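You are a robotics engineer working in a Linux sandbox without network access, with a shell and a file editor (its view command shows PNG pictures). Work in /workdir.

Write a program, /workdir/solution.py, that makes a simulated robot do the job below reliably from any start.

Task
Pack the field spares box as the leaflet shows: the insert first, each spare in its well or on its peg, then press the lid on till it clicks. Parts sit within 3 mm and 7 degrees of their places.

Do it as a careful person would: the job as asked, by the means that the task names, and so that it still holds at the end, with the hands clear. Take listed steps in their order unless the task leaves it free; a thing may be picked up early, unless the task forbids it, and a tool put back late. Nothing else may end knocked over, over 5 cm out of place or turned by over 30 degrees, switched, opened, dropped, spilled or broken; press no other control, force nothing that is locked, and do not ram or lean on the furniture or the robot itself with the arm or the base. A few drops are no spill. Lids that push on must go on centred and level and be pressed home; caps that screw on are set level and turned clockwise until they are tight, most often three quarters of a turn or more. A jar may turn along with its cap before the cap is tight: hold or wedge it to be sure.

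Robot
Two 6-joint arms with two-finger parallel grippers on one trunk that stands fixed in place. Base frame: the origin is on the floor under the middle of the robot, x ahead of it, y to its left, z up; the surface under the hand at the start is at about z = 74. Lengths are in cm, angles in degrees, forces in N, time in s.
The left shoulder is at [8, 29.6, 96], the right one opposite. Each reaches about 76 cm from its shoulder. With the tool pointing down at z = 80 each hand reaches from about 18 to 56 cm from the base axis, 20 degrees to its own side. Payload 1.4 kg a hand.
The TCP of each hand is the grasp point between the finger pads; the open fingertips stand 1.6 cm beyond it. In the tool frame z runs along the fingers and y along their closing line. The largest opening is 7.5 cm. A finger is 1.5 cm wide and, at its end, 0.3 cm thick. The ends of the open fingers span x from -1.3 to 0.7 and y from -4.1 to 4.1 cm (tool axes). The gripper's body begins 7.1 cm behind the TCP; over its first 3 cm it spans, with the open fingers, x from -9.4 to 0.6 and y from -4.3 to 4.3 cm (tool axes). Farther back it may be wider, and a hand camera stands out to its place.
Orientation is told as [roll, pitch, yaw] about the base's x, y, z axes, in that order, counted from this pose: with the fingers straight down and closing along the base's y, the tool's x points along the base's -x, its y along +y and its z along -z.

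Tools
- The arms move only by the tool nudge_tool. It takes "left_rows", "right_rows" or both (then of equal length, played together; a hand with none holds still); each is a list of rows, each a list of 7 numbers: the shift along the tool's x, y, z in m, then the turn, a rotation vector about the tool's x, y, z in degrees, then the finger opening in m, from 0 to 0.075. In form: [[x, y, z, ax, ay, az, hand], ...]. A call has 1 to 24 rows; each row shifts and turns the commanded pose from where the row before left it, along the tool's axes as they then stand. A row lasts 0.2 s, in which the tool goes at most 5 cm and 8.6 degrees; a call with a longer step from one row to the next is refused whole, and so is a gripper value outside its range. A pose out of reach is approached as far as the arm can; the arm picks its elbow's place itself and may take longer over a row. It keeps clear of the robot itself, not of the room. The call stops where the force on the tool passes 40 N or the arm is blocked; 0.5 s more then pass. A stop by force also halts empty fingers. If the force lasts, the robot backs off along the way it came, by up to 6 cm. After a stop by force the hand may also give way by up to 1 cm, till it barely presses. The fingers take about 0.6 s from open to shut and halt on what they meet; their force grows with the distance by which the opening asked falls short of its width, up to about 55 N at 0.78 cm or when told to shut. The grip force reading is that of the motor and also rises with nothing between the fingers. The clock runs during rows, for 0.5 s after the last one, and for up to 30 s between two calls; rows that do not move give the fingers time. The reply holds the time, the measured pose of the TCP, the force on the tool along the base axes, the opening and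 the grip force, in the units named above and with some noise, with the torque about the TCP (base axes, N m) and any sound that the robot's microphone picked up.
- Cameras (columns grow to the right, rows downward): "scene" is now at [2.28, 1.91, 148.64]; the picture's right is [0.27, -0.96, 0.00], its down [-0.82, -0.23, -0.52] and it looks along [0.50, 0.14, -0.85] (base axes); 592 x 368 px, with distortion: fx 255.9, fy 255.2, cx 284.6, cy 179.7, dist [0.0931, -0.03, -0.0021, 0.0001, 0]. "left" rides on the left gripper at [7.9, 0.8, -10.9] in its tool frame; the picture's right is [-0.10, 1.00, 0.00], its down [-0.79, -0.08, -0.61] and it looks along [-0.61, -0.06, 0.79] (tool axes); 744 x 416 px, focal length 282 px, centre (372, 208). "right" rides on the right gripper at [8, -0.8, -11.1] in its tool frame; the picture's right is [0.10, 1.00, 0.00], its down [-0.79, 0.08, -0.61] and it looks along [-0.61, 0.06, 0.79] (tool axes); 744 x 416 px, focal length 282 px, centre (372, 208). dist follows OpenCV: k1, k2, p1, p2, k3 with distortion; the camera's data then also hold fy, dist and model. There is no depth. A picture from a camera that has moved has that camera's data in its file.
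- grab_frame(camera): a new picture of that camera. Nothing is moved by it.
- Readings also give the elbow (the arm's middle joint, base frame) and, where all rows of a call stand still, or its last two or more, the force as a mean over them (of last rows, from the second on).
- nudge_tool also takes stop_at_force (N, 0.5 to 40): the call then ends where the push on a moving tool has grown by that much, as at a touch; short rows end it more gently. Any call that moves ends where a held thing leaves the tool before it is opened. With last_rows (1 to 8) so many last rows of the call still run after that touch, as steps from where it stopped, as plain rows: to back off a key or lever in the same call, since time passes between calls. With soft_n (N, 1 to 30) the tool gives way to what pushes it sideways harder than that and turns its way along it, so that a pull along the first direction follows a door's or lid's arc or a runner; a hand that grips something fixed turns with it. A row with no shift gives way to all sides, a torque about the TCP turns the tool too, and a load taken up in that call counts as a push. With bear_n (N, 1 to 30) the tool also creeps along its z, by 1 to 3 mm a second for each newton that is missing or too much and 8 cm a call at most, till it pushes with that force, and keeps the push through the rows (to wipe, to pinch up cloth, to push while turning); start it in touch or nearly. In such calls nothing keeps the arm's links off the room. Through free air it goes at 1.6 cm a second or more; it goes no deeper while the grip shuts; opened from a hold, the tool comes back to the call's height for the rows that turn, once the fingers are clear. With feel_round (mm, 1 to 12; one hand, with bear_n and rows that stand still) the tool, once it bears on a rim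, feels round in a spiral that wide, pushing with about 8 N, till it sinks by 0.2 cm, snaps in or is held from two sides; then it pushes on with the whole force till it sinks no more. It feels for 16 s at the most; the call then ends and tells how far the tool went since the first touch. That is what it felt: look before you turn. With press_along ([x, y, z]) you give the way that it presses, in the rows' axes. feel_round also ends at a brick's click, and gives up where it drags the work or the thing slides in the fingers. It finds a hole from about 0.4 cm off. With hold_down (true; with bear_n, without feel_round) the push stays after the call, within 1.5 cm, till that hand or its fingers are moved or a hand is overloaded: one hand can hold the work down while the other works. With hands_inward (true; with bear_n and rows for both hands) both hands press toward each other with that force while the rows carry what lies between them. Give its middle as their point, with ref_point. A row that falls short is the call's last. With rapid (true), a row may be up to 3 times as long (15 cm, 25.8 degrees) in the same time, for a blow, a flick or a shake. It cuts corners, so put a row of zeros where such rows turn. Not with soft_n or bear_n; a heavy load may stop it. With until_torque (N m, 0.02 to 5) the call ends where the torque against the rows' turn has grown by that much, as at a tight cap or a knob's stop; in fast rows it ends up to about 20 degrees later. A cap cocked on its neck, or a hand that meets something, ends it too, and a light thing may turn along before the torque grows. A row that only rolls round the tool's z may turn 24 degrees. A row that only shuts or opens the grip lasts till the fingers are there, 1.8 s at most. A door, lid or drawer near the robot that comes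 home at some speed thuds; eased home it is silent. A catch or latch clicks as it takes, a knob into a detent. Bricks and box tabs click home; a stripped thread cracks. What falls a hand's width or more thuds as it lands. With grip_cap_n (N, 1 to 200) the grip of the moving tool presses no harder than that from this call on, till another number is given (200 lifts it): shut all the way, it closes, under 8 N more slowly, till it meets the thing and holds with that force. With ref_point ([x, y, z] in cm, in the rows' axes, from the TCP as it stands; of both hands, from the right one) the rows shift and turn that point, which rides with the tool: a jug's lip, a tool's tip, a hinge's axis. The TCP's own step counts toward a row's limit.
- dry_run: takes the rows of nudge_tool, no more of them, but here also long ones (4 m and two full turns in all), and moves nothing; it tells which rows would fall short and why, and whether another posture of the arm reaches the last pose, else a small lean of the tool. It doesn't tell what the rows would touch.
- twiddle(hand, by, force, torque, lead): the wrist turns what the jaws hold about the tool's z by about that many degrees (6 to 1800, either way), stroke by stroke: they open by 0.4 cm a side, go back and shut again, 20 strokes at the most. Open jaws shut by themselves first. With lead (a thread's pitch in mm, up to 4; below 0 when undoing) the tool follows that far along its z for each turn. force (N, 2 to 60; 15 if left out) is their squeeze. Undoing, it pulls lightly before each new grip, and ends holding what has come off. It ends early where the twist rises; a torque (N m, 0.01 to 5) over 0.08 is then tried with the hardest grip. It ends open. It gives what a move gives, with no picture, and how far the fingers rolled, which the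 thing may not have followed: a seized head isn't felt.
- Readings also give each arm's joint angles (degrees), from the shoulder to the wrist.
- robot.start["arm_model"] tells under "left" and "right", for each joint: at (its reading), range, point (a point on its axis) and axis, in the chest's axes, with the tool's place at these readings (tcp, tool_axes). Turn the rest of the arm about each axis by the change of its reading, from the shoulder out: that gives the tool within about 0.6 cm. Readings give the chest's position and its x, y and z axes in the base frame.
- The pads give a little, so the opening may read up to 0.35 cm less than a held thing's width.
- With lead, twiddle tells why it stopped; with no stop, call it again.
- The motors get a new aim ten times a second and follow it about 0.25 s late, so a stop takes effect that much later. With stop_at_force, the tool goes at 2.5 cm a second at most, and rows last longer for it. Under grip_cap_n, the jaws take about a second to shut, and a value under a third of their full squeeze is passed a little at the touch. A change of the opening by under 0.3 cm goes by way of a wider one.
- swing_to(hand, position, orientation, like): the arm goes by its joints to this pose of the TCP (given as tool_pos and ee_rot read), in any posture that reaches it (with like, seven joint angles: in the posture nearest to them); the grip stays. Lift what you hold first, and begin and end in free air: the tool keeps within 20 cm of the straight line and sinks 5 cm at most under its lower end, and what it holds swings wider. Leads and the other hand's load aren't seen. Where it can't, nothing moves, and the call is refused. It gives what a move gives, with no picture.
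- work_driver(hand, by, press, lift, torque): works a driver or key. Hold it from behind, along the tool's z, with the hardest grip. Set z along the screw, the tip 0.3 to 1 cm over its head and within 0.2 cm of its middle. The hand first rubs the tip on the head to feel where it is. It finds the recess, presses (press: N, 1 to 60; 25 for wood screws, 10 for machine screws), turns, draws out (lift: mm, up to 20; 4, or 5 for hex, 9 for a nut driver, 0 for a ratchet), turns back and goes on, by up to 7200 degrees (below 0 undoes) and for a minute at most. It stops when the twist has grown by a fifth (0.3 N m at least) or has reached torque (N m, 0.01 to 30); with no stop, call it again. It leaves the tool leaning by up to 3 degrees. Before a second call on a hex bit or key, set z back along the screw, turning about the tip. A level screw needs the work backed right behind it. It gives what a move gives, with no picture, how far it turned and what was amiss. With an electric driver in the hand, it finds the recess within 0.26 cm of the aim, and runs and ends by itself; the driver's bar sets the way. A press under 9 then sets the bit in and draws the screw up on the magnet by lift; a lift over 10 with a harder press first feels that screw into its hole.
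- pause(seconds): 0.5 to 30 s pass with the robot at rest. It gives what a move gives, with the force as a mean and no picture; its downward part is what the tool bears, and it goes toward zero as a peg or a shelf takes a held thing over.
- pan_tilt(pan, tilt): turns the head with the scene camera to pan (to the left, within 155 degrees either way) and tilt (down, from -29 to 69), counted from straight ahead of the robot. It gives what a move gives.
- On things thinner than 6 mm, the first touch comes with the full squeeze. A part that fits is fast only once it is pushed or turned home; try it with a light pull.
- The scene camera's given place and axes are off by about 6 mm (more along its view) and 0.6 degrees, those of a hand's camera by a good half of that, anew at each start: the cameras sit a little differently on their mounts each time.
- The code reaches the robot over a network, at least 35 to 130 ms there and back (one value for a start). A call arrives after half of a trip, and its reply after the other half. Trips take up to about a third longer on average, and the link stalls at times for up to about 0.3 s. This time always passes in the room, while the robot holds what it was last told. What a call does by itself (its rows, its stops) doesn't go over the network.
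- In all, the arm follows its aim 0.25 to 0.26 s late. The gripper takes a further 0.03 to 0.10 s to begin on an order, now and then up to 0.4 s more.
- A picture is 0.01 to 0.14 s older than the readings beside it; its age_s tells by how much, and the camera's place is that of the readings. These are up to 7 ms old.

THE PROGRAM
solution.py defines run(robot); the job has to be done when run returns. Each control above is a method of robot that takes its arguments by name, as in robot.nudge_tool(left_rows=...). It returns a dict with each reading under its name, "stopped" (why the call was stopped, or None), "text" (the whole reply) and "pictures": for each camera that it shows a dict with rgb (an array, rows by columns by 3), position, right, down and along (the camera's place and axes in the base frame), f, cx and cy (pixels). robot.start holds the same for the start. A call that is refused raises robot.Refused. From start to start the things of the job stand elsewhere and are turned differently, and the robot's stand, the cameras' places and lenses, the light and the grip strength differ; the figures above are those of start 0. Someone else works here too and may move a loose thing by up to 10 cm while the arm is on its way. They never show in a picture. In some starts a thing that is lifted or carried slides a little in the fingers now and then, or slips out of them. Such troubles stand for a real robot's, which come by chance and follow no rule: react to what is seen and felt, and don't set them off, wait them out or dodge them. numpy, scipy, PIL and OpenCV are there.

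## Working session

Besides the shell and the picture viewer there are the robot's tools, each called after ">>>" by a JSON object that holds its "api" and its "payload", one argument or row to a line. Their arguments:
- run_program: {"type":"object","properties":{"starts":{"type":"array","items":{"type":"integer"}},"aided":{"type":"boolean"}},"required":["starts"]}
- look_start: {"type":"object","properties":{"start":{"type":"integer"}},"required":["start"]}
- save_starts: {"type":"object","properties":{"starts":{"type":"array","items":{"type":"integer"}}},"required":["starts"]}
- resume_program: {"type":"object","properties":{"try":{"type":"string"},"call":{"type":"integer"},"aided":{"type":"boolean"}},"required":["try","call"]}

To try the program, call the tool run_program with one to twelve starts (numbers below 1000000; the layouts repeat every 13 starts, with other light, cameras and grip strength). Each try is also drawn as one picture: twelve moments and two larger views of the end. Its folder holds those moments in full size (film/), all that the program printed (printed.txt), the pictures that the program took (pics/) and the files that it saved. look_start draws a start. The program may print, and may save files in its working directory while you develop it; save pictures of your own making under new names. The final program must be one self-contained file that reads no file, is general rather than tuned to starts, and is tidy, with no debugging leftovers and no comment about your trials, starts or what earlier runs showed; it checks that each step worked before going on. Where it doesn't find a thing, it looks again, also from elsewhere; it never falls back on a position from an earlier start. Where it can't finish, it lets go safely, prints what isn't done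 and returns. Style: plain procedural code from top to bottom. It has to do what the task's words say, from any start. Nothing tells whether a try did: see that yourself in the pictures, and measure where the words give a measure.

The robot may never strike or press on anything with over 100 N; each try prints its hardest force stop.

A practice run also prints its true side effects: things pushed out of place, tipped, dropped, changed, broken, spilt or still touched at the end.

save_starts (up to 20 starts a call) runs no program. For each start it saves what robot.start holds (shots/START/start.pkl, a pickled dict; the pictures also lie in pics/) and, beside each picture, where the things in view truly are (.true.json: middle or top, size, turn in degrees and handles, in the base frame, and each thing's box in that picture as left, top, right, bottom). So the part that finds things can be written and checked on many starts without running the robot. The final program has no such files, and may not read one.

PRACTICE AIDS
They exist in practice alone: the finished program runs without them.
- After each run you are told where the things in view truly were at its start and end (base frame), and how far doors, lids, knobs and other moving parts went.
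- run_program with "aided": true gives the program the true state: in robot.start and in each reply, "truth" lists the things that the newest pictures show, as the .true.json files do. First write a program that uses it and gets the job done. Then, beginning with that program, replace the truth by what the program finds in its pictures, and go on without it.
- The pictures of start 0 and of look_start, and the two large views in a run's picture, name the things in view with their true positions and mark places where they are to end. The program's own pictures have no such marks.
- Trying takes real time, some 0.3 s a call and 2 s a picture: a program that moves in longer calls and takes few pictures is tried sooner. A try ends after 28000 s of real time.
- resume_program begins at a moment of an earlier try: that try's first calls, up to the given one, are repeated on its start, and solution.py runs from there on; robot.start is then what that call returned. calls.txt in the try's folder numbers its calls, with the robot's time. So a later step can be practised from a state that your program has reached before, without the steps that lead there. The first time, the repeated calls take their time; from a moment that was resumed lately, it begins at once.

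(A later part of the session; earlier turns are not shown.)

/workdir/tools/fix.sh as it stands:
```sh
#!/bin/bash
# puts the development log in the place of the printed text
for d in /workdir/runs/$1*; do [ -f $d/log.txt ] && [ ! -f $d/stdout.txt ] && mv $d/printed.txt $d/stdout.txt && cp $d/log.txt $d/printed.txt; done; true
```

>>> {"api": "run_program", "payload": {
  "starts": [39,40,41,42,43,44,45,46,47,48,49,50],
  "aided": true
}}

```text
start 39: the program ran to its end; ended at 1100 s after 975 calls; force stops 0; side effects: none; picture: runs/033_start39/film.png
truly, at the start (base frame, cm): field spares box middle [53.0, 17.5, 76.9], turned 85.0 degrees; moulded insert middle [50.7, 45.7, 76.4], turned -88.0 degrees; starter cord reel middle [67.6, 21.1, 75.5], turned 146.0 degrees; fuel filter middle [38.3, 19.8, 75.8], turned -47.0 degrees; fuel filter middle [51.6, -12.8, 76.2], turned -25.0 degrees; mixing oil shot middle [57.6, -5.8, 76.4], turned -89.0 degrees; gear grease pot middle [69.7, -3.6, 75.6], turned -95.0 degrees; fuel primer middle [42.4, -17.7, 75.5], turned 64.0 degrees; rim sprocket middle [40.5, -9.6, 74.6], turned 123.0 degrees; long cover nut middle [39.8, 10.8, 74.8], turned 114.0 degrees; long cover nut middle [42.6, -22.0, 74.8], turned -168.0 degrees; spares box lid middle [64.5, 46.0, 75.7], turned -88.0 degrees; lid tray middle [57.6, 45.9, 74.6], turned -88.0 degrees; picking tray middle [54.5, -7.5, 74.6], turned -90.0 degrees
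truly, at the end (base frame, cm): field spares box middle [52.6, 17.5, 76.9], turned 86.0 degrees; spares box lid middle [52.6, 17.5, 80.6], turned -94.0 degrees; orange t-shirt middle [53.1, 67.4, 77.6], its own corners (two of the hem, then the upper outer ends) [[45.3, 72.0, 74.6], [62.2, 72.7, 74.7], [58.3, 68.7, 74.6], [50.5, 66.8, 74.5]], the middle of its top edge [61.9, 64.0, 75.7], 18% lying open; lid tray middle [57.6, 45.9, 74.6], turned -88.0 degrees
The lid has clicked home.

start 40: the program ran to its end; ended at 1242 s after 1027 calls; force stops 0; side effects: none; picture: runs/033_start40/film.png
truly, at the start (base frame, cm): field spares box middle [54.1, 15.2, 76.9], turned 177.0 degrees; moulded insert middle [51.0, 44.5, 76.4], turned -90.0 degrees; starter cord reel middle [45.6, 26.3, 75.5], turned 80.0 degrees; fuel filter middle [38.9, 26.3, 75.8], turned 1.0 degrees; fuel filter middle [41.9, -15.3, 75.8], turned -98.0 degrees; mixing oil shot middle [53.3, -23.3, 76.0], turned -173.0 degrees; gear grease pot middle [62.9, -10.3, 76.0], turned 8.0 degrees; fuel primer middle [54.1, -9.2, 75.9], turned -64.0 degrees; rim sprocket middle [40.6, 1.8, 74.6], turned 12.0 degrees; long cover nut middle [33.6, -5.4, 74.8], turned 55.0 degrees; long cover nut middle [70.6, 2.7, 74.8], turned -105.0 degrees; spares box lid middle [64.9, 44.5, 75.7], turned -90.0 degrees; picking tray middle [54.5, -7.5, 74.6], turned -90.0 degrees
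truly, at the end (base frame, cm): field spares box middle [53.9, 15.2, 76.9], turned 177.0 degrees; spares box lid middle [53.9, 15.2, 80.6], turned 177.0 degrees; orange t-shirt middle [53.1, 67.4, 77.6], its own corners (two of the hem, then the upper outer ends) [[45.3, 72.0, 74.6], [62.2, 72.7, 74.7], [58.3, 68.7, 74.6], [50.5, 66.8, 74.5]], the middle of its top edge [62.0, 63.9, 75.7], 18% lying open; lid tray middle [58.0, 44.5, 74.6], turned -90.0 degrees
The lid has clicked home.

start 41: the program ran to its end; ended at 1112 s after 917 calls; force stops 0; side effects: none; picture: runs/033_start41/film.png
truly, at the start (base frame, cm): field spares box middle [52.3, 19.5, 76.9], turned -94.0 degrees; moulded insert middle [49.4, 44.8, 76.4], turned -86.0 degrees; starter cord reel middle [64.8, 23.1, 75.5], turned 13.0 degrees; fuel filter middle [38.3, 17.9, 75.8], turned -135.0 degrees; fuel filter middle [42.2, 18.8, 75.8], turned -38.0 degrees; mixing oil shot middle [43.7, -22.5, 76.0], turned -19.0 degrees; gear grease pot middle [39.0, -10.1, 75.6], turned -13.0 degrees; fuel primer middle [41.7, 24.8, 75.5], turned -148.0 degrees; rim sprocket middle [68.7, 9.6, 74.6], turned -173.0 degrees; long cover nut middle [55.4, -20.1, 74.8], turned 83.0 degrees; long cover nut middle [69.8, -11.8, 74.8], turned -168.0 degrees; spares box lid middle [63.3, 45.8, 75.7], turned -86.0 degrees; picking tray middle [54.5, -7.5, 74.6], turned -90.0 degrees; lid tray middle [56.4, 45.3, 74.6], turned -86.0 degrees
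truly, at the end (base frame, cm): field spares box middle [52.3, 19.5, 76.9], turned -94.0 degrees; spares box lid middle [52.3, 19.5, 80.6], turned -94.0 degrees; lid tray middle [56.4, 45.3, 74.6], turned -86.0 degrees; orange t-shirt middle [53.1, 67.4, 77.6], its own corners (two of the hem, then the upper outer ends) [[45.3, 72.0, 74.6], [62.2, 72.7, 74.7], [58.3, 68.7, 74.6], [50.5, 66.8, 74.5]], the middle of its top edge [61.9, 64.0, 75.7], 18% lying open
Setback with the lid: it is not in the fingers as it should be
The lid has clicked home.

start 42: the program ran to its end; ended at 1059 s after 931 calls; force stops 0; side effects: none; picture: runs/033_start42/film.png
truly, at the start (base frame, cm): field spares box middle [44.5, 17.0, 76.9], turned 37.0 degrees; moulded insert middle [49.9, 44.6, 76.4], turned -93.0 degrees; starter cord reel middle [34.8, -12.0, 75.5], turned -99.0 degrees; fuel filter middle [55.1, -21.8, 75.8], turned 55.0 degrees; fuel filter middle [57.1, -13.0, 76.2], turned 79.0 degrees; mixing oil shot middle [46.3, -10.4, 76.4], turned -52.0 degrees; gear grease pot middle [68.0, 11.9, 75.6], turned -155.0 degrees; fuel primer middle [67.1, -23.7, 75.5], turned 60.0 degrees; rim sprocket middle [38.9, -1.7, 74.6], turned 167.0 degrees; long cover nut middle [49.3, -22.8, 74.8], turned -55.0 degrees; long cover nut middle [47.7, -28.8, 74.8], turned -59.0 degrees; spares box lid middle [63.8, 43.9, 75.7], turned -93.0 degrees; lid tray middle [56.9, 44.3, 74.6], turned -93.0 degrees; orange t-shirt middle [53.1, 67.4, 77.6], its own corners (two of the hem, then the upper outer ends) [[45.3, 72.0, 74.6], [62.2, 72.7, 74.7], [58.3, 68.7, 74.6], [50.5, 66.8, 74.5]], the middle of its top edge [62.0, 63.9, 75.7], 18% lying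 open
truly, at the end (base frame, cm): field spares box middle [45.0, 17.3, 76.9], turned 36.0 degrees; spares box lid middle [45.0, 17.3, 80.6], turned -144.0 degrees; lid tray middle [56.9, 44.3, 74.6], turned -93.0 degrees; orange t-shirt middle [53.1, 67.4, 77.6], its own corners (two of the hem, then the upper outer ends) [[45.3, 72.0, 74.6], [62.2, 72.7, 74.7], [58.3, 68.7, 74.6], [50.5, 66.8, 74.5]], the middle of its top edge [62.0, 63.9, 75.7], 18% lying open
The lid has clicked home.

start 43: the program ran to its end; ended at 1126 s after 971 calls; force stops 0; side effects: none; picture: runs/033_start43/film.png
truly, at the start (base frame, cm): field spares box middle [41.3, 28.7, 76.9], turned -161.0 degrees; moulded insert middle [50.7, 55.2, 76.4], turned -91.0 degrees; starter cord reel middle [66.2, 30.6, 75.5], turned 57.0 degrees; fuel filter middle [46.3, 14.8, 75.8], turned -88.0 degrees; fuel filter middle [69.6, -10.5, 75.8], turned 174.0 degrees; mixing oil shot middle [39.0, 11.2, 76.0], turned -148.0 degrees; gear grease pot middle [60.3, 18.4, 75.6], turned 160.0 degrees; fuel primer middle [71.0, 2.0, 75.5], turned 83.0 degrees; rim sprocket middle [54.0, -12.9, 74.6], turned -5.0 degrees; long cover nut middle [33.9, 4.0, 74.8], turned 94.0 degrees; long cover nut middle [40.0, 2.0, 74.8], turned 40.0 degrees; spares box lid middle [64.6, 55.0, 75.7], turned -91.0 degrees; lid tray middle [57.7, 55.1, 74.6], turned -91.0 degrees
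truly, at the end (base frame, cm): field spares box middle [41.5, 28.7, 76.9], turned -161.0 degrees; spares box lid middle [41.5, 28.7, 80.6], turned 19.0 degrees; lid tray middle [57.7, 55.1, 74.6], turned -91.0 degrees
Setback with the sprocket: it is not where it was
The lid has clicked home.

start 44: the program ran to its end; ended at 1085 s after 909 calls; force stops 0; side effects: none; picture: runs/033_start44/film.png
truly, at the start (base frame, cm): field spares box middle [38.7, 17.2, 76.9], turned 32.0 degrees; moulded insert middle [50.0, 43.3, 76.4], turned -94.0 degrees; starter cord reel middle [49.8, -22.6, 75.5], turned 124.0 degrees; fuel filter middle [54.2, 11.9, 75.8], turned -134.0 degrees; fuel filter middle [46.5, -10.9, 76.2], turned 21.0 degrees; mixing oil shot middle [58.7, 5.0, 76.0], turned 38.0 degrees; gear grease pot middle [33.0, 2.2, 75.6], turned 180.0 degrees; fuel primer middle [51.6, -8.2, 75.9], turned 22.0 degrees; rim sprocket middle [67.1, 8.6, 74.6], turned -28.0 degrees; long cover nut middle [68.8, -17.8, 74.8], turned -168.0 degrees; long cover nut middle [44.0, -21.5, 74.8], turned -8.0 degrees; spares box lid middle [63.9, 42.3, 75.7], turned -94.0 degrees; picking tray middle [54.5, -7.5, 74.6], turned -90.0 degrees
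truly, at the end (base frame, cm): field spares box middle [39.0, 17.4, 76.9], turned 32.0 degrees; spares box lid middle [39.0, 17.4, 80.6], turned -148.0 degrees; lid tray middle [57.0, 42.8, 74.6], turned -94.0 degrees; orange t-shirt middle [53.1, 67.4, 77.6], its own corners (two of the hem, then the upper outer ends) [[45.3, 72.0, 74.6], [62.2, 72.7, 74.7], [58.3, 68.7, 74.6], [50.5, 66.8, 74.5]], the middle of its top edge [62.0, 63.9, 75.7], 18% lying open
The lid has clicked home.

start 45: the program ran to its end; ended at 980 s after 816 calls; force stops 0; side effects: none; picture: runs/033_start45/film.png
truly, at the start (base frame, cm): field spares box middle [58.3, 22.2, 76.9], turned 1.0 degrees; moulded insert middle [50.0, 51.9, 76.4], turned -91.0 degrees; starter cord reel middle [45.5, -20.5, 75.5], turned -110.0 degrees; fuel filter middle [59.7, 32.5, 75.8], turned -84.0 degrees; fuel filter middle [41.7, 23.3, 75.8], turned 16.0 degrees; mixing oil shot middle [38.4, 19.0, 76.0], turned -96.0 degrees; gear grease pot middle [35.2, -7.6, 75.6], turned 92.0 degrees; fuel primer middle [50.4, 11.0, 75.5], turned 97.0 degrees; rim sprocket middle [39.1, 0.9, 74.6], turned -163.0 degrees; long cover nut middle [44.9, 18.6, 74.8], turned -33.0 degrees; long cover nut middle [42.3, 11.9, 74.8], turned 82.0 degrees; spares box lid middle [63.9, 51.6, 75.7], turned -91.0 degrees; picking tray middle [54.5, -2.5, 74.6], turned -90.0 degrees; lid tray middle [57.0, 51.8, 74.6], turned -91.0 degrees
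truly, at the end (base frame, cm): field spares box middle [59.0, 22.4, 76.9], turned 2.0 degrees; spares box lid middle [59.0, 22.4, 80.7], turned -178.0 degrees; lid tray middle [57.0, 51.8, 74.6], turned -91.0 degrees; orange t-shirt middle [53.1, 72.4, 77.6], its own corners (two of the hem, then the upper outer ends) [[45.3, 77.0, 74.6], [62.2, 77.7, 74.7], [58.3, 73.7, 74.6], [50.5, 71.8, 74.5]], the middle of its top edge [61.9, 69.0, 75.7], 18% lying open
Setback with the lid: a pose was out of reach
The lid has clicked home.

start 46: the program ran to its end; ended at 1148 s after 1038 calls; force stops 0; side effects: none; picture: runs/033_start46/film.png
truly, at the start (base frame, cm): field spares box middle [54.8, 23.4, 76.9], turned 163.0 degrees; moulded insert middle [50.1, 46.5, 76.4], turned -90.0 degrees; starter cord reel middle [50.7, -0.1, 75.9], turned 113.0 degrees; fuel filter middle [70.5, 6.1, 75.8], turned -133.0 degrees; fuel filter middle [26.4, -16.5, 75.8], turned -172.0 degrees; mixing oil shot middle [60.8, -15.0, 76.4], turned -102.0 degrees; gear grease pot middle [43.4, -26.4, 75.6], turned 169.0 degrees; fuel primer middle [67.7, -3.1, 75.5], turned 134.0 degrees; rim sprocket middle [36.0, -11.7, 74.6], turned 21.0 degrees; long cover nut middle [43.8, 7.1, 74.8], turned -108.0 degrees; long cover nut middle [39.3, 13.6, 74.8], turned 110.0 degrees; spares box lid middle [64.0, 46.4, 75.7], turned -90.0 degrees; picking tray middle [54.5, -7.5, 74.6], turned -90.0 degrees; lid tray middle [57.1, 46.4, 74.6], turned -90.0 degrees
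truly, at the end (base frame, cm): field spares box middle [55.1, 23.4, 76.9], turned 162.0 degrees; spares box lid middle [55.1, 23.4, 80.6], turned -18.0 degrees; lid tray middle [57.1, 46.4, 74.6], turned -90.0 degrees; orange t-shirt middle [53.1, 67.4, 77.6], its own corners (two of the hem, then the upper outer ends) [[45.3, 72.0, 74.6], [62.2, 72.7, 74.7], [58.3, 68.7, 74.6], [50.5, 66.8, 74.5]], the middle of its top edge [61.9, 64.0, 75.7], 18% lying open
Setback with the reel: it is not where it was
The lid has clicked home.

start 47: the program ran to its end; ended at 1071 s after 858 calls; force stops 0; side effects: none; picture: runs/033_start47/film.png
truly, at the start (base frame, cm): field spares box middle [53.0, 9.2, 76.9], turned -88.0 degrees; moulded insert middle [49.5, 35.0, 76.4], turned -88.0 degrees; starter cord reel middle [67.8, -33.1, 75.5], turned -19.0 degrees; fuel filter middle [64.7, 17.8, 75.8], turned 59.0 degrees; fuel filter middle [35.5, -25.0, 75.8], turned -133.0 degrees; mixing oil shot middle [46.6, -20.6, 76.4], turned 56.0 degrees; gear grease pot middle [66.9, 0.9, 75.6], turned -45.0 degrees; fuel primer middle [37.8, 6.6, 75.5], turned -70.0 degrees; rim sprocket middle [38.7, -15.8, 74.6], turned 56.0 degrees; long cover nut middle [40.1, -7.2, 74.8], turned 75.0 degrees; long cover nut middle [41.6, -3.3, 74.8], turned 15.0 degrees; spares box lid middle [63.4, 35.4, 75.7], turned -88.0 degrees; lid tray middle [56.5, 35.2, 74.6], turned -88.0 degrees; picking tray middle [54.5, -17.5, 74.6], turned -90.0 degrees
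truly, at the end (base frame, cm): field spares box middle [52.9, 8.5, 76.9], turned -87.0 degrees; spares box lid middle [52.9, 8.5, 80.6], turned -86.0 degrees; orange t-shirt middle [53.1, 57.4, 77.6], its own corners (two of the hem, then the upper outer ends) [[45.3, 62.0, 74.6], [62.2, 62.7, 74.7], [58.3, 58.7, 74.6], [50.5, 56.8, 74.5]], the middle of its top edge [62.0, 53.9, 75.7], 18% lying open; red hand towel middle [23.4, 80.7, 76.2], its own corners [[29.5, 93.9, 74.7], [19.3, 94.0, 74.7], [18.4, 67.8, 74.7], [29.3, 67.8, 74.7]], 36% lying open; cloth basket middle [28.5, 80.8, 76.0], turned -180.0 degrees; yellow duster middle [33.3, 80.8, 75.4], its own corners [[38.9, 92.6, 74.5], [28.2, 92.6, 76.0], [27.0, 69.5, 76.0], [38.4, 69.3, 74.5]], 38% lying open; t-shirt basket middle [53.0, 66.2, 77.0], turned 180.0 degrees; lid tray middle [56.5, 35.2, 74.6], turned -88.0 degrees; green t-shirt middle [52.0, 72.9, 78.1], its own corners (two of the hem, then the upper outer ends) [[62.2, 72.9, 74.6], [49.0, 74.6, 74.6], [49.5, 67.3, 74.5], [55.6, 74.8, 76.4]], the middle of its top edge [59.5, 72.2, 76.3], 16% lying open
Setback with the primer: it is not where it was
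The lid has clicked home.

start 48: the program ran to its end; ended at 1168 s after 963 calls; force stops 0; side effects: none; picture: runs/033_start48/film.png
truly, at the start (base frame, cm): field spares box middle [50.0, 14.4, 76.9], turned 4.0 degrees; moulded insert middle [50.1, 42.9, 76.4], turned -94.0 degrees; starter cord reel middle [54.7, 0.3, 75.9], turned 130.0 degrees; fuel filter middle [51.9, 25.5, 75.8], turned 87.0 degrees; fuel filter middle [69.8, -21.7, 75.8], turned -59.0 degrees; mixing oil shot middle [69.6, -2.8, 76.0], turned -20.0 degrees; gear grease pot middle [49.0, -8.5, 76.0], turned 32.0 degrees; fuel primer middle [46.3, -23.4, 75.1], turned -139.0 degrees; rim sprocket middle [24.4, -13.2, 74.6], turned -35.0 degrees; long cover nut middle [37.6, 4.1, 74.8], turned -93.0 degrees; long cover nut middle [71.6, -8.0, 74.8], turned 110.0 degrees; spares box lid middle [64.0, 42.1, 75.7], turned -94.0 degrees; lid tray middle [57.1, 42.5, 74.6], turned -94.0 degrees; picking tray middle [54.5, -7.5, 74.6], turned -90.0 degrees
truly, at the end (base frame, cm): field spares box middle [50.3, 14.4, 76.9], turned 4.0 degrees; spares box lid middle [50.3, 14.4, 80.6], turned -176.0 degrees; orange t-shirt middle [53.1, 67.4, 77.6], its own corners (two of the hem, then the upper outer ends) [[45.3, 72.0, 74.6], [62.2, 72.7, 74.7], [58.3, 68.7, 74.6], [50.5, 66.8, 74.5]], the middle of its top edge [61.9, 64.0, 75.7], 18% lying open; lid tray middle [57.1, 42.5, 74.6], turned -94.0 degrees
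Setback with the sprocket: a pose was out of reach
The lid has clicked home.

start 49: the program ran to its end; ended at 1027 s after 872 calls; force stops 0; side effects: none; picture: runs/033_start49/film.png
truly, at the start (base frame, cm): field spares box middle [38.2, 10.2, 76.9], turned 176.0 degrees; moulded insert middle [50.7, 35.8, 76.4], turned -90.0 degrees; starter cord reel middle [51.2, -3.5, 75.5], turned -175.0 degrees; fuel filter middle [40.6, -7.3, 75.8], turned -149.0 degrees; fuel filter middle [64.2, 9.1, 75.8], turned -131.0 degrees; mixing oil shot middle [52.1, -34.7, 76.0], turned 62.0 degrees; gear grease pot middle [55.0, -18.7, 76.0], turned -157.0 degrees; fuel primer middle [42.1, -32.4, 75.5], turned -125.0 degrees; rim sprocket middle [61.9, 4.0, 74.6], turned -12.0 degrees; long cover nut middle [56.0, 18.3, 74.8], turned 165.0 degrees; long cover nut middle [57.6, 9.6, 74.8], turned 170.0 degrees; spares box lid middle [64.6, 35.9, 75.7], turned -90.0 degrees; picking tray middle [54.5, -17.5, 74.6], turned -90.0 degrees; lid tray middle [57.7, 35.9, 74.6], turned -90.0 degrees
truly, at the end (base frame, cm): field spares box middle [38.3, 9.9, 76.9], turned 177.0 degrees; spares box lid middle [38.3, 9.9, 80.6], turned 177.0 degrees; red hand towel middle [23.4, 80.7, 76.2], its own corners [[29.5, 93.9, 74.7], [19.3, 94.0, 74.7], [18.4, 67.8, 74.7], [29.3, 67.8, 74.7]], 36% lying open; orange t-shirt middle [53.1, 57.4, 77.6], its own corners (two of the hem, then the upper outer ends) [[45.3, 62.0, 74.6], [62.2, 62.7, 74.7], [58.3, 58.7, 74.6], [50.5, 56.8, 74.5]], the middle of its top edge [62.0, 53.9, 75.7], 18% lying open; cloth basket middle [28.5, 80.8, 76.0], turned -180.0 degrees; yellow duster middle [33.3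, 80.8, 75.4], its own corners [[38.9, 92.6, 74.5], [28.2, 92.6, 76.0], [27.0, 69.5, 76.0], [38.4, 69.3, 74.5]], 38% lying open; t-shirt basket middle [53.0, 66.2, 77.0], turned 180.0 degrees; green t-shirt middle [52.0, 72.9, 78.1], its own corners (two of the hem, then the upper outer ends) [[62.2, 72.9, 74.6], [49.0, 74.6, 74.6], [49.5, 67.3, 74.5], [55.6, 74.8, 76.4]], the middle of its top edge [59.5, 72.2, 76.3], 16% lying open; lid tray middle [57.7, 35.9, 74.6], turned -90.0 degrees
The lid has clicked home.

start 50: the program ran to its end; ended at 1215 s after 996 calls; force stops 0; side effects: none; picture: runs/033_start50/film.png
truly, at the start (base frame, cm): field spares box middle [40.7, 14.0, 76.9], turned 102.0 degrees; moulded insert middle [50.2, 39.7, 76.4], turned -86.0 degrees; starter cord reel middle [48.5, -28.1, 75.5], turned -76.0 degrees; fuel filter middle [69.6, 2.8, 75.8], turned -65.0 degrees; fuel filter middle [58.1, 16.8, 75.8], turned 54.0 degrees; mixing oil shot middle [59.3, 6.5, 76.0], turned -39.0 degrees; gear grease pot middle [52.9, -13.1, 76.0], turned 104.0 degrees; fuel primer middle [71.5, -14.1, 75.5], turned -51.0 degrees; rim sprocket middle [51.7, -7.4, 75.0], turned -70.0 degrees; long cover nut middle [38.8, -21.2, 74.8], turned -25.0 degrees; long cover nut middle [39.6, -14.5, 74.8], turned -164.0 degrees; spares box lid middle [64.1, 40.6, 75.7], turned -86.0 degrees; picking tray middle [54.5, -12.5, 74.6], turned -90.0 degrees
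truly, at the end (base frame, cm): field spares box middle [40.8, 13.3, 76.9], turned 102.0 degrees; spares box lid middle [40.8, 13.3, 80.6], turned -78.0 degrees; orange t-shirt middle [53.1, 62.4, 77.6], its own corners (two of the hem, then the upper outer ends) [[45.3, 67.0, 74.6], [62.2, 67.7, 74.7], [58.3, 63.7, 74.6], [50.5, 61.8, 74.5]], the middle of its top edge [62.0, 58.9, 75.7], 18% lying open; red hand towel middle [23.4, 85.7, 76.2], its own corners [[29.5, 98.9, 74.7], [19.3, 99.0, 74.7], [18.4, 72.8, 74.7], [29.3, 72.8, 74.7]], 36% lying open; lid tray middle [57.2, 40.2, 74.6], turned -86.0 degrees; cloth basket middle [28.5, 85.8, 76.0], turned -180.0 degrees
Setback with the nut 1: it is not where it was
The lid has clicked home.
```

```bash
cd /workdir && tools/fix.sh 033; for s in $(seq 39 50); do echo "== $s"; grep -E 'CONTENTS|Setback' runs/033_start$s/printed.txt | cut -c1-300; done
```

```text
== 39
[888 1006s] CONTENTS box z74.0 t0, insert z74.4 t0, reel 1.5mm z0.3 t0, filter 0.8mm z0.3 t0, filter 1.1mm z0.3 t0, oil 0.9mm z0.3 t0, pot 1.1mm z0.3 t0, primer 0.8mm z0.3 t0, sprocket 0.9mm z1.5 t0, nut 0.8mm z1.5 t0, nut 1.5mm z1.5 t0, lid z74.4 t0
== 40
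[939 1146s] CONTENTS box z74.0 t0, insert z74.4 t0, reel 0.7mm z0.3 t0, filter 0.8mm z0.3 t0, filter 0.6mm z0.3 t0, oil 0.8mm z0.3 t0, pot 0.7mm z0.3 t0, primer 0.3mm z0.3 t0, sprocket 0.5mm z1.5 t0, nut 1.2mm z1.5 t0, nut 0.1mm z1.5 t0, lid z74.4 t0
== 41
[805 975s] CONTENTS box z74.0 t0, insert z74.4 t0, reel 0.2mm z0.3 t0, filter 1.3mm z0.3 t0, filter 0.7mm z0.3 t0, oil 1.0mm z0.3 t0, pot 1.6mm z0.3 t0, primer 0.8mm z0.3 t0, sprocket 1.1mm z1.5 t0, nut 1.6mm z1.5 t0, nut 0.7mm z1.5 t0, lid z74.4 t0
Setback with the lid: it is not in the fingers as it should be
[834 1017s] CONTENTS box z74.0 t0, insert z74.4 t0, reel 0.2mm z0.3 t0, filter 1.3mm z0.3 t0, filter 0.7mm z0.3 t0, oil 1.0mm z0.3 t0, pot 1.6mm z0.3 t0, primer 0.8mm z0.3 t0, sprocket 1.1mm z1.5 t0, nut 1.6mm z1.5 t0, nut 0.7mm z1.5 t0, lid z74.4 t0
== 42
[799 933s] CONTENTS box z74.0 t0, insert z74.4 t0, reel 0.1mm z0.3 t0, filter 1.3mm z0.3 t0, filter 0.9mm z0.3 t0, oil 0.5mm z0.3 t0, pot 1.3mm z0.3 t0, primer 0.5mm z0.3 t0, sprocket 0.8mm z1.5 t0, nut 1.1mm z1.5 t0, nut 0.3mm z1.5 t0, lid z74.4 t0
== 43
Setback with the sprocket: it is not where it was
[843 977s] CONTENTS box z74.0 t0, insert z74.4 t0, reel 0.4mm z0.3 t0, filter 0.5mm z0.3 t0, filter 0.6mm z0.3 t0, oil 0.7mm z0.3 t0, pot 1.4mm z0.3 t0, primer 0.7mm z0.3 t0, sprocket 1.6mm z1.5 t0, nut 0.9mm z1.5 t0, nut 1.7mm z1.5 t0, lid z74.4 t0
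[887 1032s] CONTENTS box z74.0 t0, insert z74.4 t0, reel 0.4mm z0.3 t0, filter 0.5mm z0.3 t0, filter 0.6mm z0.3 t0, oil 0.7mm z0.3 t0, pot 1.4mm z0.3 t0, primer 0.7mm z0.3 t0, sprocket 1.6mm z1.5 t0, nut 0.9mm z1.5 t0, nut 1.7mm z1.5 t0, lid z74.0 t0
== 44
[829 991s] CONTENTS box z74.0 t0, insert z74.4 t0, reel 1.3mm z0.3 t0, filter 0.8mm z0.3 t0, filter 1.1mm z0.3 t0, oil 1.5mm z0.3 t0, pot 1.1mm z0.3 t0, primer 0.7mm z0.3 t0, sprocket 1.1mm z1.5 t0, nut 0.5mm z1.5 t0, nut 0.6mm z1.5 t0, lid z74.4 t0
== 45
[678 794s] CONTENTS box z74.0 t0, insert z74.4 t0, reel 0.7mm z0.3 t0, filter 0.9mm z0.3 t0, filter 1.4mm z0.3 t0, oil 0.2mm z0.3 t0, pot 0.6mm z0.3 t0, primer 0.8mm z0.3 t0, sprocket 0.4mm z1.5 t0, nut 1.3mm z1.5 t0, nut 1.4mm z1.5 t0, lid z74.4 t0
[721 852s] CONTENTS box z74.0 t0, insert z74.4 t0, reel 0.7mm z0.3 t0, filter 0.9mm z0.3 t0, filter 1.4mm z0.3 t0, oil 0.2mm z0.3 t0, pot 0.6mm z0.3 t0, primer 0.8mm z0.3 t0, sprocket 0.4mm z1.5 t0, nut 1.3mm z1.5 t0, nut 1.4mm z1.5 t0, lid z74.0 t0
Setback with the lid: a pose was out of reach
[745 894s] CONTENTS box z74.0 t0, insert z74.4 t0, reel 0.7mm z0.3 t0, filter 0.9mm z0.3 t0, filter 1.4mm z0.3 t0, oil 0.2mm z0.3 t0, pot 0.6mm z0.3 t0, primer 0.8mm z0.3 t0, sprocket 0.4mm z1.5 t0, nut 1.3mm z1.5 t0, nut 1.4mm z1.5 t0, lid z74.0 t0
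== 46
Setback with the reel: it is not where it was
[954 1057s] CONTENTS box z74.0 t0, insert z74.4 t0, reel 0.6mm z0.3 t0, filter 0.7mm z0.3 t0, filter 0.8mm z0.3 t0, oil 1.3mm z0.3 t0, pot 0.6mm z0.3 t0, primer 1.0mm z0.3 t0, sprocket 1.4mm z1.5 t0, nut 0.8mm z1.5 t0, nut 0.5mm z1.5 t0, lid z74.4 t0
== 47
Setback with the primer: it is not where it was
[777 976s] CONTENTS box z74.0 t0, insert z74.4 t0, reel 0.7mm z0.3 t0, filter 0.7mm z0.3 t0, filter 1.1mm z0.3 t0, oil 1.0mm z0.3 t0, pot 1.4mm z0.3 t0, primer 1.4mm z0.3 t0, sprocket 1.1mm z1.5 t0, nut 0.9mm z1.5 t0, nut 0.9mm z1.5 t0, lid z74.4 t0
== 48
Setback with the sprocket: a pose was out of reach
[873 1074s] CONTENTS box z74.0 t0, insert z74.4 t0, reel 0.4mm z0.3 t0, filter 0.7mm z0.3 t0, filter 1.0mm z0.3 t0, oil 0.7mm z0.3 t0, pot 1.5mm z0.3 t0, primer 0.5mm z0.3 t0, sprocket 1.6mm z1.5 t0, nut 1.1mm z1.5 t0, nut 1.0mm z1.5 t0, lid z74.4 t0
== 49
[790 938s] CONTENTS box z74.0 t0, insert z74.4 t0, reel 0.6mm z0.3 t0, filter 0.8mm z0.3 t0, filter 0.9mm z0.3 t0, oil 1.1mm z0.3 t0, pot 1.0mm z0.3 t0, primer 1.1mm z0.3 t0, sprocket 0.5mm z1.5 t0, nut 0.8mm z1.5 t0, nut 0.9mm z1.5 t0, lid z74.4 t0
== 50
Setback with the nut 1: it is not where it was
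[918 1130s] CONTENTS box z74.0 t0, insert z74.4 t0, reel 1.4mm z0.3 t0, filter 1.6mm z0.3 t0, filter 0.8mm z0.3 t0, oil 0.8mm z0.3 t0, pot 0.5mm z0.3 t0, primer 1.0mm z0.3 t0, sprocket 0.9mm z1.5 t0, nut 1.1mm z1.5 t0, nut 1.0mm z1.5 t0, lid z74.4 t0
```

```bash
cd /workdir && cat tools/sum.py | head -60; cat tools/dev.py | head -90
```

```text
import sys,re
for run in sys.argv[1:]:
    print('##',run); cur=None; rows=[]
    for l in open(f'/workdir/runs/{run}/printed.txt'):
        m=re.match(r'\[(\d+) (\d+)s\] (\S+)(.*)',l)
        if m and m[3]=='=====':
            t=re.match(r' (.*?) (left|right) (-?\d+) (\d+) cost (\S+) open \S+ \[\s*(\S+)\s+(\S+)\s+\S+\s*\] -> (\w+)',m[4])
            cur=dict(h=f"{m[1]:>4} {t[1]} {t[2][0]}{t[3]} c{t[5]} ({float(t[6]):.0f},{float(t[7]):.0f})>{t[8][:3]}",n=int(m[1]),l=0,d=0,x=[]); rows.append(cur)
        elif cur is None:
            if not m: print(l.strip()[:150])
        elif m and m[3]=='lined': cur['l']+=1
        elif m and m[3]=='dipped': cur['d']+=1
        elif m and m[3]=='gripped': cur['h']+=' w'+m[4].split()[0]
        elif m and m[3]=='TEXT': cur['x'].append(re.sub(r'; the commanded pose.*','',m[4].replace('None','').strip())[:70])
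        elif m and m[3]=='FOUND': cur['x'].append('FOUND'+' '.join(m[4].split()[:3]))
        elif not m: cur['x'].append(re.sub(r'Setback with the [^:]*:','!!',l.strip())[:90])
        if m: last=int(m[1])
    for a,b in zip(rows,rows[1:]+[dict(n=last)]): print(a['h'],f"calls {b['n']-a['n']}",f"L{a['l']} D{a['d']}" if a['l'] else '',' | '.join(a['x']))
# ---- development harness (not part of the final program)
import pickle,time,os
np.set_printoptions(precision=2,suppress=True,linewidth=190)
DEV=dict(n=0,log=[],truth=None,t0=time.time())
KIND={'field spares box':'box','moulded insert':'insert','starter cord reel':'reel','fuel filter':'filter','mixing oil shot':'oil','gear grease pot':'pot','fuel primer':'primer','rim sprocket':'sprocket','long cover nut':'nut','spares box lid':'lid'}
import builtins
def _log(*a):
    with open('log.txt','a') as f: builtins.print(*a,file=f)
def print(*a): _log(*a); builtins.print(*a,flush=True)
def say(*a): _log(f"[{DEV['n']} {STATE['reply']['clock']:.0f}s]" if 'reply' in STATE else '',*a)
class Spy:
    def __init__(s,robot): s.r=robot; s.start=robot.start; s.Refused=robot.Refused
    def __getattr__(s,k):
        def call(**kw):
            r=getattr(s.r,k)(**kw); DEV['n']+=1
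            if r.get('truth'): DEV['truth']=r['truth']
            DEV['log'].append((DEV['n'],k,kw,{a:b for a,b in r.items() if a!='pictures'},{h:ARMS[h]['command'].copy() for h in ARMS}))
            if r.get('stopped') or any(w in r.get('text','').lower() for w in('click','heard','thud','sound','out of reach','crack')): say('TEXT',r.get('stopped'),[l for l in r['text'].split('\n') if not l.startswith(('left_','right_','chest','head','clock','left joints','right joints'))])
            return r
        return call
_digest=digest
def snapshot(): return dict(FRAMES={n:{k:v for k,v in f.items() if k!='model'} for n,f in FRAMES.items()},ARMS=ARMS,STATE={k:v for k,v in STATE.items() if k not in('shots',)},n=DEV['n'])
def restore(d):
    FRAMES.clear(); FRAMES.update(d['FRAMES']); ARMS.update(d['ARMS']); STATE.update(d['STATE']); DEV['n']=d['n']
    for n,f in FRAMES.items():
        if 'kind' in f: f['model']=MODELS[f['kind']]
        if n in ARMS: f['model']=gripper_model(ARMS[n].get('width',7.5))
def digest(camera,picture):
    os.makedirs('dev',exist_ok=True)
    s=snapshot(); s['STATE']=dict(s['STATE']); k=2*len(ARM_SPREAD)+6*len(FRAMES); s['STATE']['cov']=STATE['cov'][:k,:k]; s['STATE'].pop('reply',None)
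    pickle.dump(dict(s,camera=camera,picture=picture,truth=DEV['truth']),open(f"dev/{DEV['n']:04d}.pkl",'wb'))
    shot=_digest(camera,picture)
    say('look',camera,' '.join(f"{n[:3]}{'' if shot['status'].get(n,'seen')=='seen' else '?!'}:{f['edge_match']*10:.0f}{min(9,f['colour_match']*10):.0f}/{f['surprise']:.0f}" for n,f in shot['fits'].items() if f and shot['status'].get(n)!='hidden' and not n.endswith('tray')))
    return shot
def checkpoint(tag): pickle.dump(snapshot(),open(f"cp_{DEV['n']}_{tag}.pkl",'wb')); say('CHECKPOINT',tag)
def dump(): pickle.dump(DEV['log'],open('calls.pkl','wb'))
def place_truth(truth):
    seen={}
    for t in truth:
        k=KIND.get(t['name'],t['name'])
        if k in MODELS:
            seen[k]=seen.get(k,0)+1; n=k if k not in('nut','filter') else f'{k} {seen[k]}'
            if n not in FRAMES: set_frame(n,None,shift(*t['centre'][:2],t['foot_top_z'][0])@turn('z',t['yaw']),doubt(.3,.03 if k in('box','insert','lid') else .2,.1,2),model=MODELS[k],kind=k,lost=False)
def true_of(name):
    c=where(name)[:3,3]; T=[t for t in DEV['truth'] or [] if KIND.get(t['name'],t['name'])==FRAMES[name]['kind']]
    if T: t=min(T,key=lambda t:np.hypot(*(t['centre'][:2]-c[:2]))); return f"true {t['centre'][:2]} z{t['foot_top_z'][0]} yaw{t['yaw']} tilt{t['tilt']} | est {c} yaw{heading(where(name)):.1f} tilt{lean(where(name)):.1f}"
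    return f"est {c} yaw{heading(where(name)):.1f} tilt{lean(where(name)):.1f}"
def note(tag,name,plan,lift=None):
    h=plan['hand']; deg=[10,10,10,57.3,57.3,57.3]; R=STATE['reply']
    if tag=='plan': say('=====',name,h,plan['tilt'],plan['style'][0],f"cost {plan['cost']:.1f} open {plan['opening']:.1f}",plan['source'][:3,3],'->',plan['parent'],plan['target'][:3,3])
    elif tag=='grasp': say(tag,as_step(inverse(where(name)@plan['pick'])@where(h))*deg,true_of(name))
    elif tag=='gripped': say(tag,ARMS[h]['width'],plan['width'],R[h+'_gripper_force'])
    elif tag=='lifted': say(tag,as_step(plan['pick']@FRAMES[name]['pose'])*deg,true_of(name))
    elif tag=='rests': say(tag,as_step(inverse(plan['goal'])@FRAMES[name]['pose'])*deg,true_of(name))
    else:
        g=(np.eye(4) if lift is None else lift)@goal_of(name,plan); o=as_step(where(name)@inverse(g)); o[:3]=where(name)[:3,3]-g[:3,3]
        say(tag,f'miss {misalignment(name,plan,g)*10:.2f}' if lift is not None else '',o*deg,'lag',ARMS[h]['command']-link_angles(h),*(['F',R[h+'_wrist_force']] if tag[:2] in('di','pr','pu') else []),true_of(name) if tag in('pushed','pressed') else '')
_take_up=take_up
def take_up(shot,name,c):
    _take_up(shot,name,c); say('FOUND',name,f"{c['rating']:.2f}",true_of(name) if DEV['truth'] else where(name)[:3,3])
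_run=run
def main(robot): _run(robot)
def run(robot):
    try: DEV['truth']=robot.start.get('truth'); main(Spy(robot))
    finally: dump()
_check_contents=check_contents
def check_contents(robot):
    _check_contents(robot)
    T=[t for t in DEV['truth'] or [] if t['name'] in KIND]; ins=[t for t in T if t['name']=='moulded insert']
    if ins:
        I=inverse(shift(*ins[0]['centre'][:2],ins[0]['foot_top_z'][0])@turn('z',ins[0]['yaw'])); o=[]
        for t in T:
            k=KIND[t['name']]
            if k in('box','insert','lid'): o.append(f"{k} z{t['foot_top_z'][0]} t{t['tilt']}"); continue
            p=carry(I,np.r_[t['centre'][:2],t['foot_top_z'][0]]); e=min(np.hypot(p[0]-s[1],p[1]-s[2]) for s in SEATS if s[0]==k)
            o.append(f"{k} {e*10:.1f}mm z{p[2]:.1f} t{t['tilt']}")
        say('CONTENTS',', '.join(o))
```

```bash
cd /workdir && sed -n '/CONTENTS/,$p' runs/033_start41/printed.txt | cut -c1-230 | head -50
```

```text
[805 975s] CONTENTS box z74.0 t0, insert z74.4 t0, reel 0.2mm z0.3 t0, filter 1.3mm z0.3 t0, filter 0.7mm z0.3 t0, oil 1.0mm z0.3 t0, pot 1.6mm z0.3 t0, primer 0.8mm z0.3 t0, sprocket 1.1mm z1.5 t0, nut 1.6mm z1.5 t0, nut 0.7mm z1
[805 975s] ===== lid left 36 90 cost 5.4 open 7.5 [63.59 45.53 74.34] -> box [52.48 19.32 79.17]
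[808 980s] look left lef:80/0 lid:87/9
[810 982s] look left lef:80/0 lid:89/9
[813 985s] look left lef:80/0 lid:88/6
[814 987s] grasp [-0.81  0.51 -0.41 -0.05 -0.1   0.13] true [63.3, 45.8] z74.4 yaw-86.0 tilt0 | est [63.6  45.54 74.34] yaw93.8 tilt0.3
[815 988s] gripped 5.92 6.0 58.0
[818 991s] look left lid?!:33/5
[819 991s] look left lid?!:34/4
Setback with the lid: it is not in the fingers as it should be
[820 991s] TEXT stopped (left hand): the held thing left the tool; the commanded pose is now the measured one ['stopped (left hand): the held thing left the tool; the commanded pose is now the measured one']
[829 1005s] look scene box:87/1 ree:89/2 pot:87/0 oil:59/0 fil?!:35/0 fil?!:36/0 spr:77/0 nut:59/0 nut:59/0
[831 1008s] look scene box:87/1 ree:89/2 pot:77/0 oil:59/0 fil?!:35/0 fil?!:37/0 spr:77/0 nut:49/0 nut:59/0
[831 1008s] FOUND lid 1.24 true [62.4, 45.6] z74.4 yaw-86.0 tilt0 | est [62.84 45.38 74.4 ] yaw93.9 tilt0.0
[834 1017s] look left lef:80/0 box:99/8 lid:109/2 ins:78/1 ree:98/1 pot:96/0 oil:99/0 fil:63/0 fil:63/0 pri:82/0 spr:99/1 nut:72/0 nut:71/1
[834 1017s] CONTENTS box z74.0 t0, insert z74.4 t0, reel 0.2mm z0.3 t0, filter 1.3mm z0.3 t0, filter 0.7mm z0.3 t0, oil 1.0mm z0.3 t0, pot 1.6mm z0.3 t0, primer 0.8mm z0.3 t0, sprocket 1.1mm z1.5 t0, nut 1.6mm z1.5 t0, nut 0.7mm z
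[834 1017s] ===== lid left 42 90 cost 5.6 open 7.5 [62.7  45.36 74.38] -> box [52.48 19.33 79.17]
[837 1022s] look left lef:90/0 lid:85/5
[839 1025s] look left lef:80/0 lid:98/12
[843 1029s] look left lef:80/0 lid:87/4
[847 1032s] grasp [-0.27 -0.32  0.24  0.09  0.01 -0.01] true [62.4, 45.6] z74.4 yaw-86.0 tilt0 | est [62.73 45.37 74.36] yaw93.8 tilt0.1
[848 1034s] gripped 5.92 6.0 58.3
[851 1037s] look left lid:96/0
[851 1037s] lifted [ 0.07 -0.1  -2.68  0.01 -0.1  -0.1 ] true [62.3, 45.5] z82.1 yaw-86.0 tilt1 | est [62.87 45.33 82.24] yaw93.6 tilt0.7
[851 1037s] CHECKPOINT held
[854 1042s] look left lid:96/1 ins:89/1 nut:90/0
[856 1045s] look left lid:96/0 ins:88/9
[861 1051s] look left box:100/3 lid:96/0
[868 1058s] inched miss 1.13 [ 2.87  0.09  5.9  -0.04 -0.27  0.08] lag [-0.07 -0.05 -1.   -0.88  0.44  0.27] 
[869 1058s] look left box:100/11 lid:96/0
[869 1058s] lined miss 0.23 [ 1.76 -0.34  5.55 -0.01 -0.22 -0.05] lag [-0.07 -0.05 -1.   -0.88  0.44  0.27] 
[869 1058s] CHECKPOINT hover
[880 1068s] dipped miss 2.11 [ 0.29 -0.32 -4.56  0.23  0.74 -0.1 ] lag [-0.15  2.73 -0.82 -0.63  0.46  0.29] F [-5.5, 1.1, 4.3] 
[880 1068s] release 1.5
[883 1071s] creep -0.04 -0.01
[884 1072s] creep -0.06 -0.02
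[885 1073s] creep 0.03 0.47
[886 1074s] creep 0.05 0.81
[888 1075s] look left lef:80/0 lid:85/3
[888 1075s] rests [-0.15  0.13  0.18  0.6  -0.1  -0.01] true [52.3, 19.5] z79.3 yaw-94.0 tilt0 | est [52.38 19.23 79.19] yaw86.0 tilt0.3
[888 1075s] CHECKPOINT done
[891 1080s] look left lef:70/0 lid:98/19
[895 1084s] look left lef:70/0 lid:98/3
[905 1093s] press 6 [0.4, -0.4, 5.9] [ 0.    0.04 -0.81] [ 0.19  1.87  0.83  0.23 -0.11  0.06]
[906 1095s] press 9 [0.4, -0.7, 6.7] [-0.04 -0.02 -0.79] [-0.01  2.81  1.51  0.23 -0.23  0.08]
[907 1096s] press 12 [-1.1, -0.1, 10.0] [-0.05 -0.   -0.77] [ 0.1   3.82  2.02  0.38 -0.3   0.05]
[908 1097s] press 15 [0.0, 0.6, 11.4] [-0.08  0.02 -0.78] [ 0.1   4.81  2.51  0.5  -0.37  0.1 ]
[909 1098s] press 18 [0.0, 0.5, 14.4] [-0.1   0.05 -0.79] [ 0.11  5.78  3.05  0.58 -0.44  0.12]
[910 1100s] press 21 [1.3, -0.6, 18.1] [-0.11  0.1  -0.79] [ 0.13  6.8   3.56  0.71 -0.49  0.21]
[911 1100s] TEXT None ['heard: snap']
```

```bash
cd /workdir && sed -n '/CONTENTS/,$p' runs/033_start45/printed.txt | grep -v creep | cut -c1-260 | sed -n '12,60p'; echo; grep -B8 -A8 'Setback' runs/033_start48/printed.txt | cut -c1-260
```

```text
[707 835s] release 1.5
[717 845s] look left lef:80/0 lid:109/2
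[717 845s] rests [ 6.06 -1.    0.09 -0.02 -0.06  0.37] true [28.2, -5.1] z74.0 yaw135.0 tilt0 | est [28.36 -5.5  74.01] yaw-44.6 tilt0.1
[717 845s] CHECKPOINT done
[721 852s] look left lef:90/0 box:88/3 ins:79/7 ree:89/2 pot:77/12 oil:79/0 fil:78/0 fil:88/0 pri:84/0 spr:99/4 nut:79/0 nut:79/4
[721 852s] CONTENTS box z74.0 t0, insert z74.4 t0, reel 0.7mm z0.3 t0, filter 0.9mm z0.3 t0, filter 1.4mm z0.3 t0, oil 0.2mm z0.3 t0, pot 0.6mm z0.3 t0, primer 0.8mm z0.3 t0, sprocket 0.4mm z1.5 t0, nut 1.3mm z1.5 t0, nut 1.4mm z1.5 t0, lid z74.0 t0
[721 852s] ===== lid left 24 0 cost 7.0 open 3.6 [28.36 -5.5  74.01] -> box [59.23 21.83 79.16]
[724 859s] look left lef:70/0 lid:97/3
[728 863s] look left lef:70/0 lid:109/3
[729 863s] TEXT None ["left hand out of reach, approached as far as the arm can: row 1 (row 1: the arm would meet the robot's body; short by 1.2 cm and 1.0 degrees)"]
Setback with the lid: a pose was out of reach
[742 885s] look scene box:89/3 lid:89/1 ree:79/0 pot:79/0 oil:47/0 fil:47/0 fil:48/0 pri?!:36/0 spr:86/0 nut:59/0 nut:79/0
[745 894s] look left lef:90/0 box:78/2 ins:89/4 ree:89/6 pot:87/11 oil:79/2 fil:79/0 fil:88/0 pri:84/0 spr:99/3 nut:79/1 nut:99/1
[745 894s] CONTENTS box z74.0 t0, insert z74.4 t0, reel 0.7mm z0.3 t0, filter 0.9mm z0.3 t0, filter 1.4mm z0.3 t0, oil 0.2mm z0.3 t0, pot 0.6mm z0.3 t0, primer 0.8mm z0.3 t0, sprocket 0.4mm z1.5 t0, nut 1.3mm z1.5 t0, nut 1.4mm z1.5 t0, lid z74.0 t0
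[745 894s] ===== lid left 16 0 cost 7.7 open 3.6 [28.33 -5.58 74.01] -> box [59.23 21.86 79.16]
[748 900s] look left lef:70/0 lid:98/2
[750 903s] look left lef:70/0 lid:109/1
[752 905s] look left lef:70/0 lid:109/1
[755 908s] grasp [-1.04  0.04  0.46 -0.28  0.06 -0.07] true [28.2, -5.1] z74.0 yaw135.0 tilt0 | est [28.32 -5.6  74.01] yaw-44.7 tilt0.1
[756 910s] gripped 1.33 1.35 59.9
[759 913s] look left lid:99/0
[759 913s] lifted [-0.68  0.05  0.35 -0.21 -0.06 -0.1 ] true [28.1, -5.0] z82.5 yaw135.0 tilt0 | est [28.37 -5.58 82.66] yaw-44.6 tilt0.1
[759 913s] CHECKPOINT held
[762 920s] look left lid:98/2
[764 923s] look left lid:98/1 oil:89/6
[767 927s] look left lid:98/0
[771 932s] inched miss 0.41 [ 1.28 -0.24  5.52  0.11 -0.04  0.11] lag [-0.21 -0.11  0.13 -0.8  -0.48 -0.42] 
[772 932s] look left lid:98/0
[772 932s] lined miss 0.50 [ 1.18 -0.32  5.51  0.11 -0.02  0.09] lag [-0.21 -0.11  0.13 -0.8  -0.48 -0.42] 
[772 932s] CHECKPOINT hover
[781 940s] dipped miss 2.29 [ 1.02 -0.04 -3.91  0.26  0.37  0.1 ] lag [-0.22  2.46 -0.27  0.06 -0.57 -0.4 ] F [-2.8, 0.6, 4.2] 
[781 940s] release 2.0
[784 942s] TEXT None ['heard: snap']
[793 951s] look left lef:70/0 lid:108/5
[793 951s] rests [ 0.13 -0.02  1.59  0.04 -0.32  0.04] true [59.0, 22.4] z79.3 yaw-178.0 tilt0 | est [59.32 21.85 79.32] yaw2.3 tilt0.2
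[793 951s] CHECKPOINT done
[796 954s] look left lef:60/0 lid:107/2
[798 956s] look left lef:70/0 lid:98/6
[806 964s] press 6 [2.5, -0.2, 5.8] [-0.23  0.07 -0.82] [ 0.01  2.1   1.17  2.44  0.11 -0.15]
[807 965s] press 9 [2.9, -0.8, 8.0] [-0.29  0.12 -0.86] [ 0.1   3.2   1.82  3.78  0.26 -0.27]
[808 966s] press 12 [0.5, -0.9, 9.5] [-0.42  0.08 -0.94] [-0.04  4.31  2.47  4.85  0.32 -0.21]
[809 968s] press 15 [2.5, 0.2, 12.0] [-0.5   0.09 -0.97] [ 0.03  5.43  3.15  6.04  0.4  -0.26]
[810 969s] press 18 [3.1, -0.1, 17.1] [-0.56  0.2  -1.01] [ 0.15  6.54  3.81  7.19  0.55 -0.29]
[811 970s] press 21 [-0.1, 1.0, 16.8] [-0.59  0.21 -1.06] [ 0.05  7.6   4.49  8.39  0.62 -0.37]
[814 973s] look left lef:60/0 lid:107/1
The lid has clicked home.

[797 975s] look left lef:70/0 box:109/13 pot:99/7 nut:79/7 nut:78/3
[797 975s] rests [ 0.09 -0.25  0.7  -0.5  -0.24  0.26] true [58.6, 11.5] z75.9 yaw169.0 tilt0 | est [59.43 11.49 76.04] yaw49.6 tilt0.5
[797 975s] CHECKPOINT done
[797 975s] ===== sprocket left 24 0 cost 6.8 open 5.5 [ 25.19 -13.45  73.96] -> insert [53.71 17.89 75.97]
[801 983s] look left lef:80/0 spr:109/6
[803 986s] look left lef:80/0 spr:109/2
[805 988s] look left lef:80/0 spr:99/3
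[807 989s] TEXT None ["left hand out of reach, approached as far as the arm can: row 1 (row 1: the arm would meet the robot's body; short by 0.9 cm and 1.0 degrees)"]
Setback with the sprocket: a pose was out of reach
[821 1010s] look scene box:89/1 lid:96/13 ins:79/0 ree:99/0 pot:89/0 oil:58/0 fil:45/0 fil:58/0 pri:55/0 spr:99/1 nut:69/0 nut:69/0
[821 1010s] ===== sprocket left 8 0 cost 7.1 open 5.5 [ 25.2  -13.45  73.96] -> insert [53.67 17.87 75.98]
[825 1023s] look left lef:90/0 spr:109/0
[827 1026s] look left lef:80/0 spr:109/1
[829 1027s] look left lef:80/0 spr:109/0
[829 1027s] grasp [ 0.19 -0.4  -0.13 -0.03  0.12 -0.32] true [24.4, -13.2] z74.0 yaw-35.0 tilt0 | est [ 25.2  -13.45  73.96] yaw8.1 tilt0.0
[830 1030s] gripped 3.2 3.3 21.3
[834 1034s] look left spr:99/0
```

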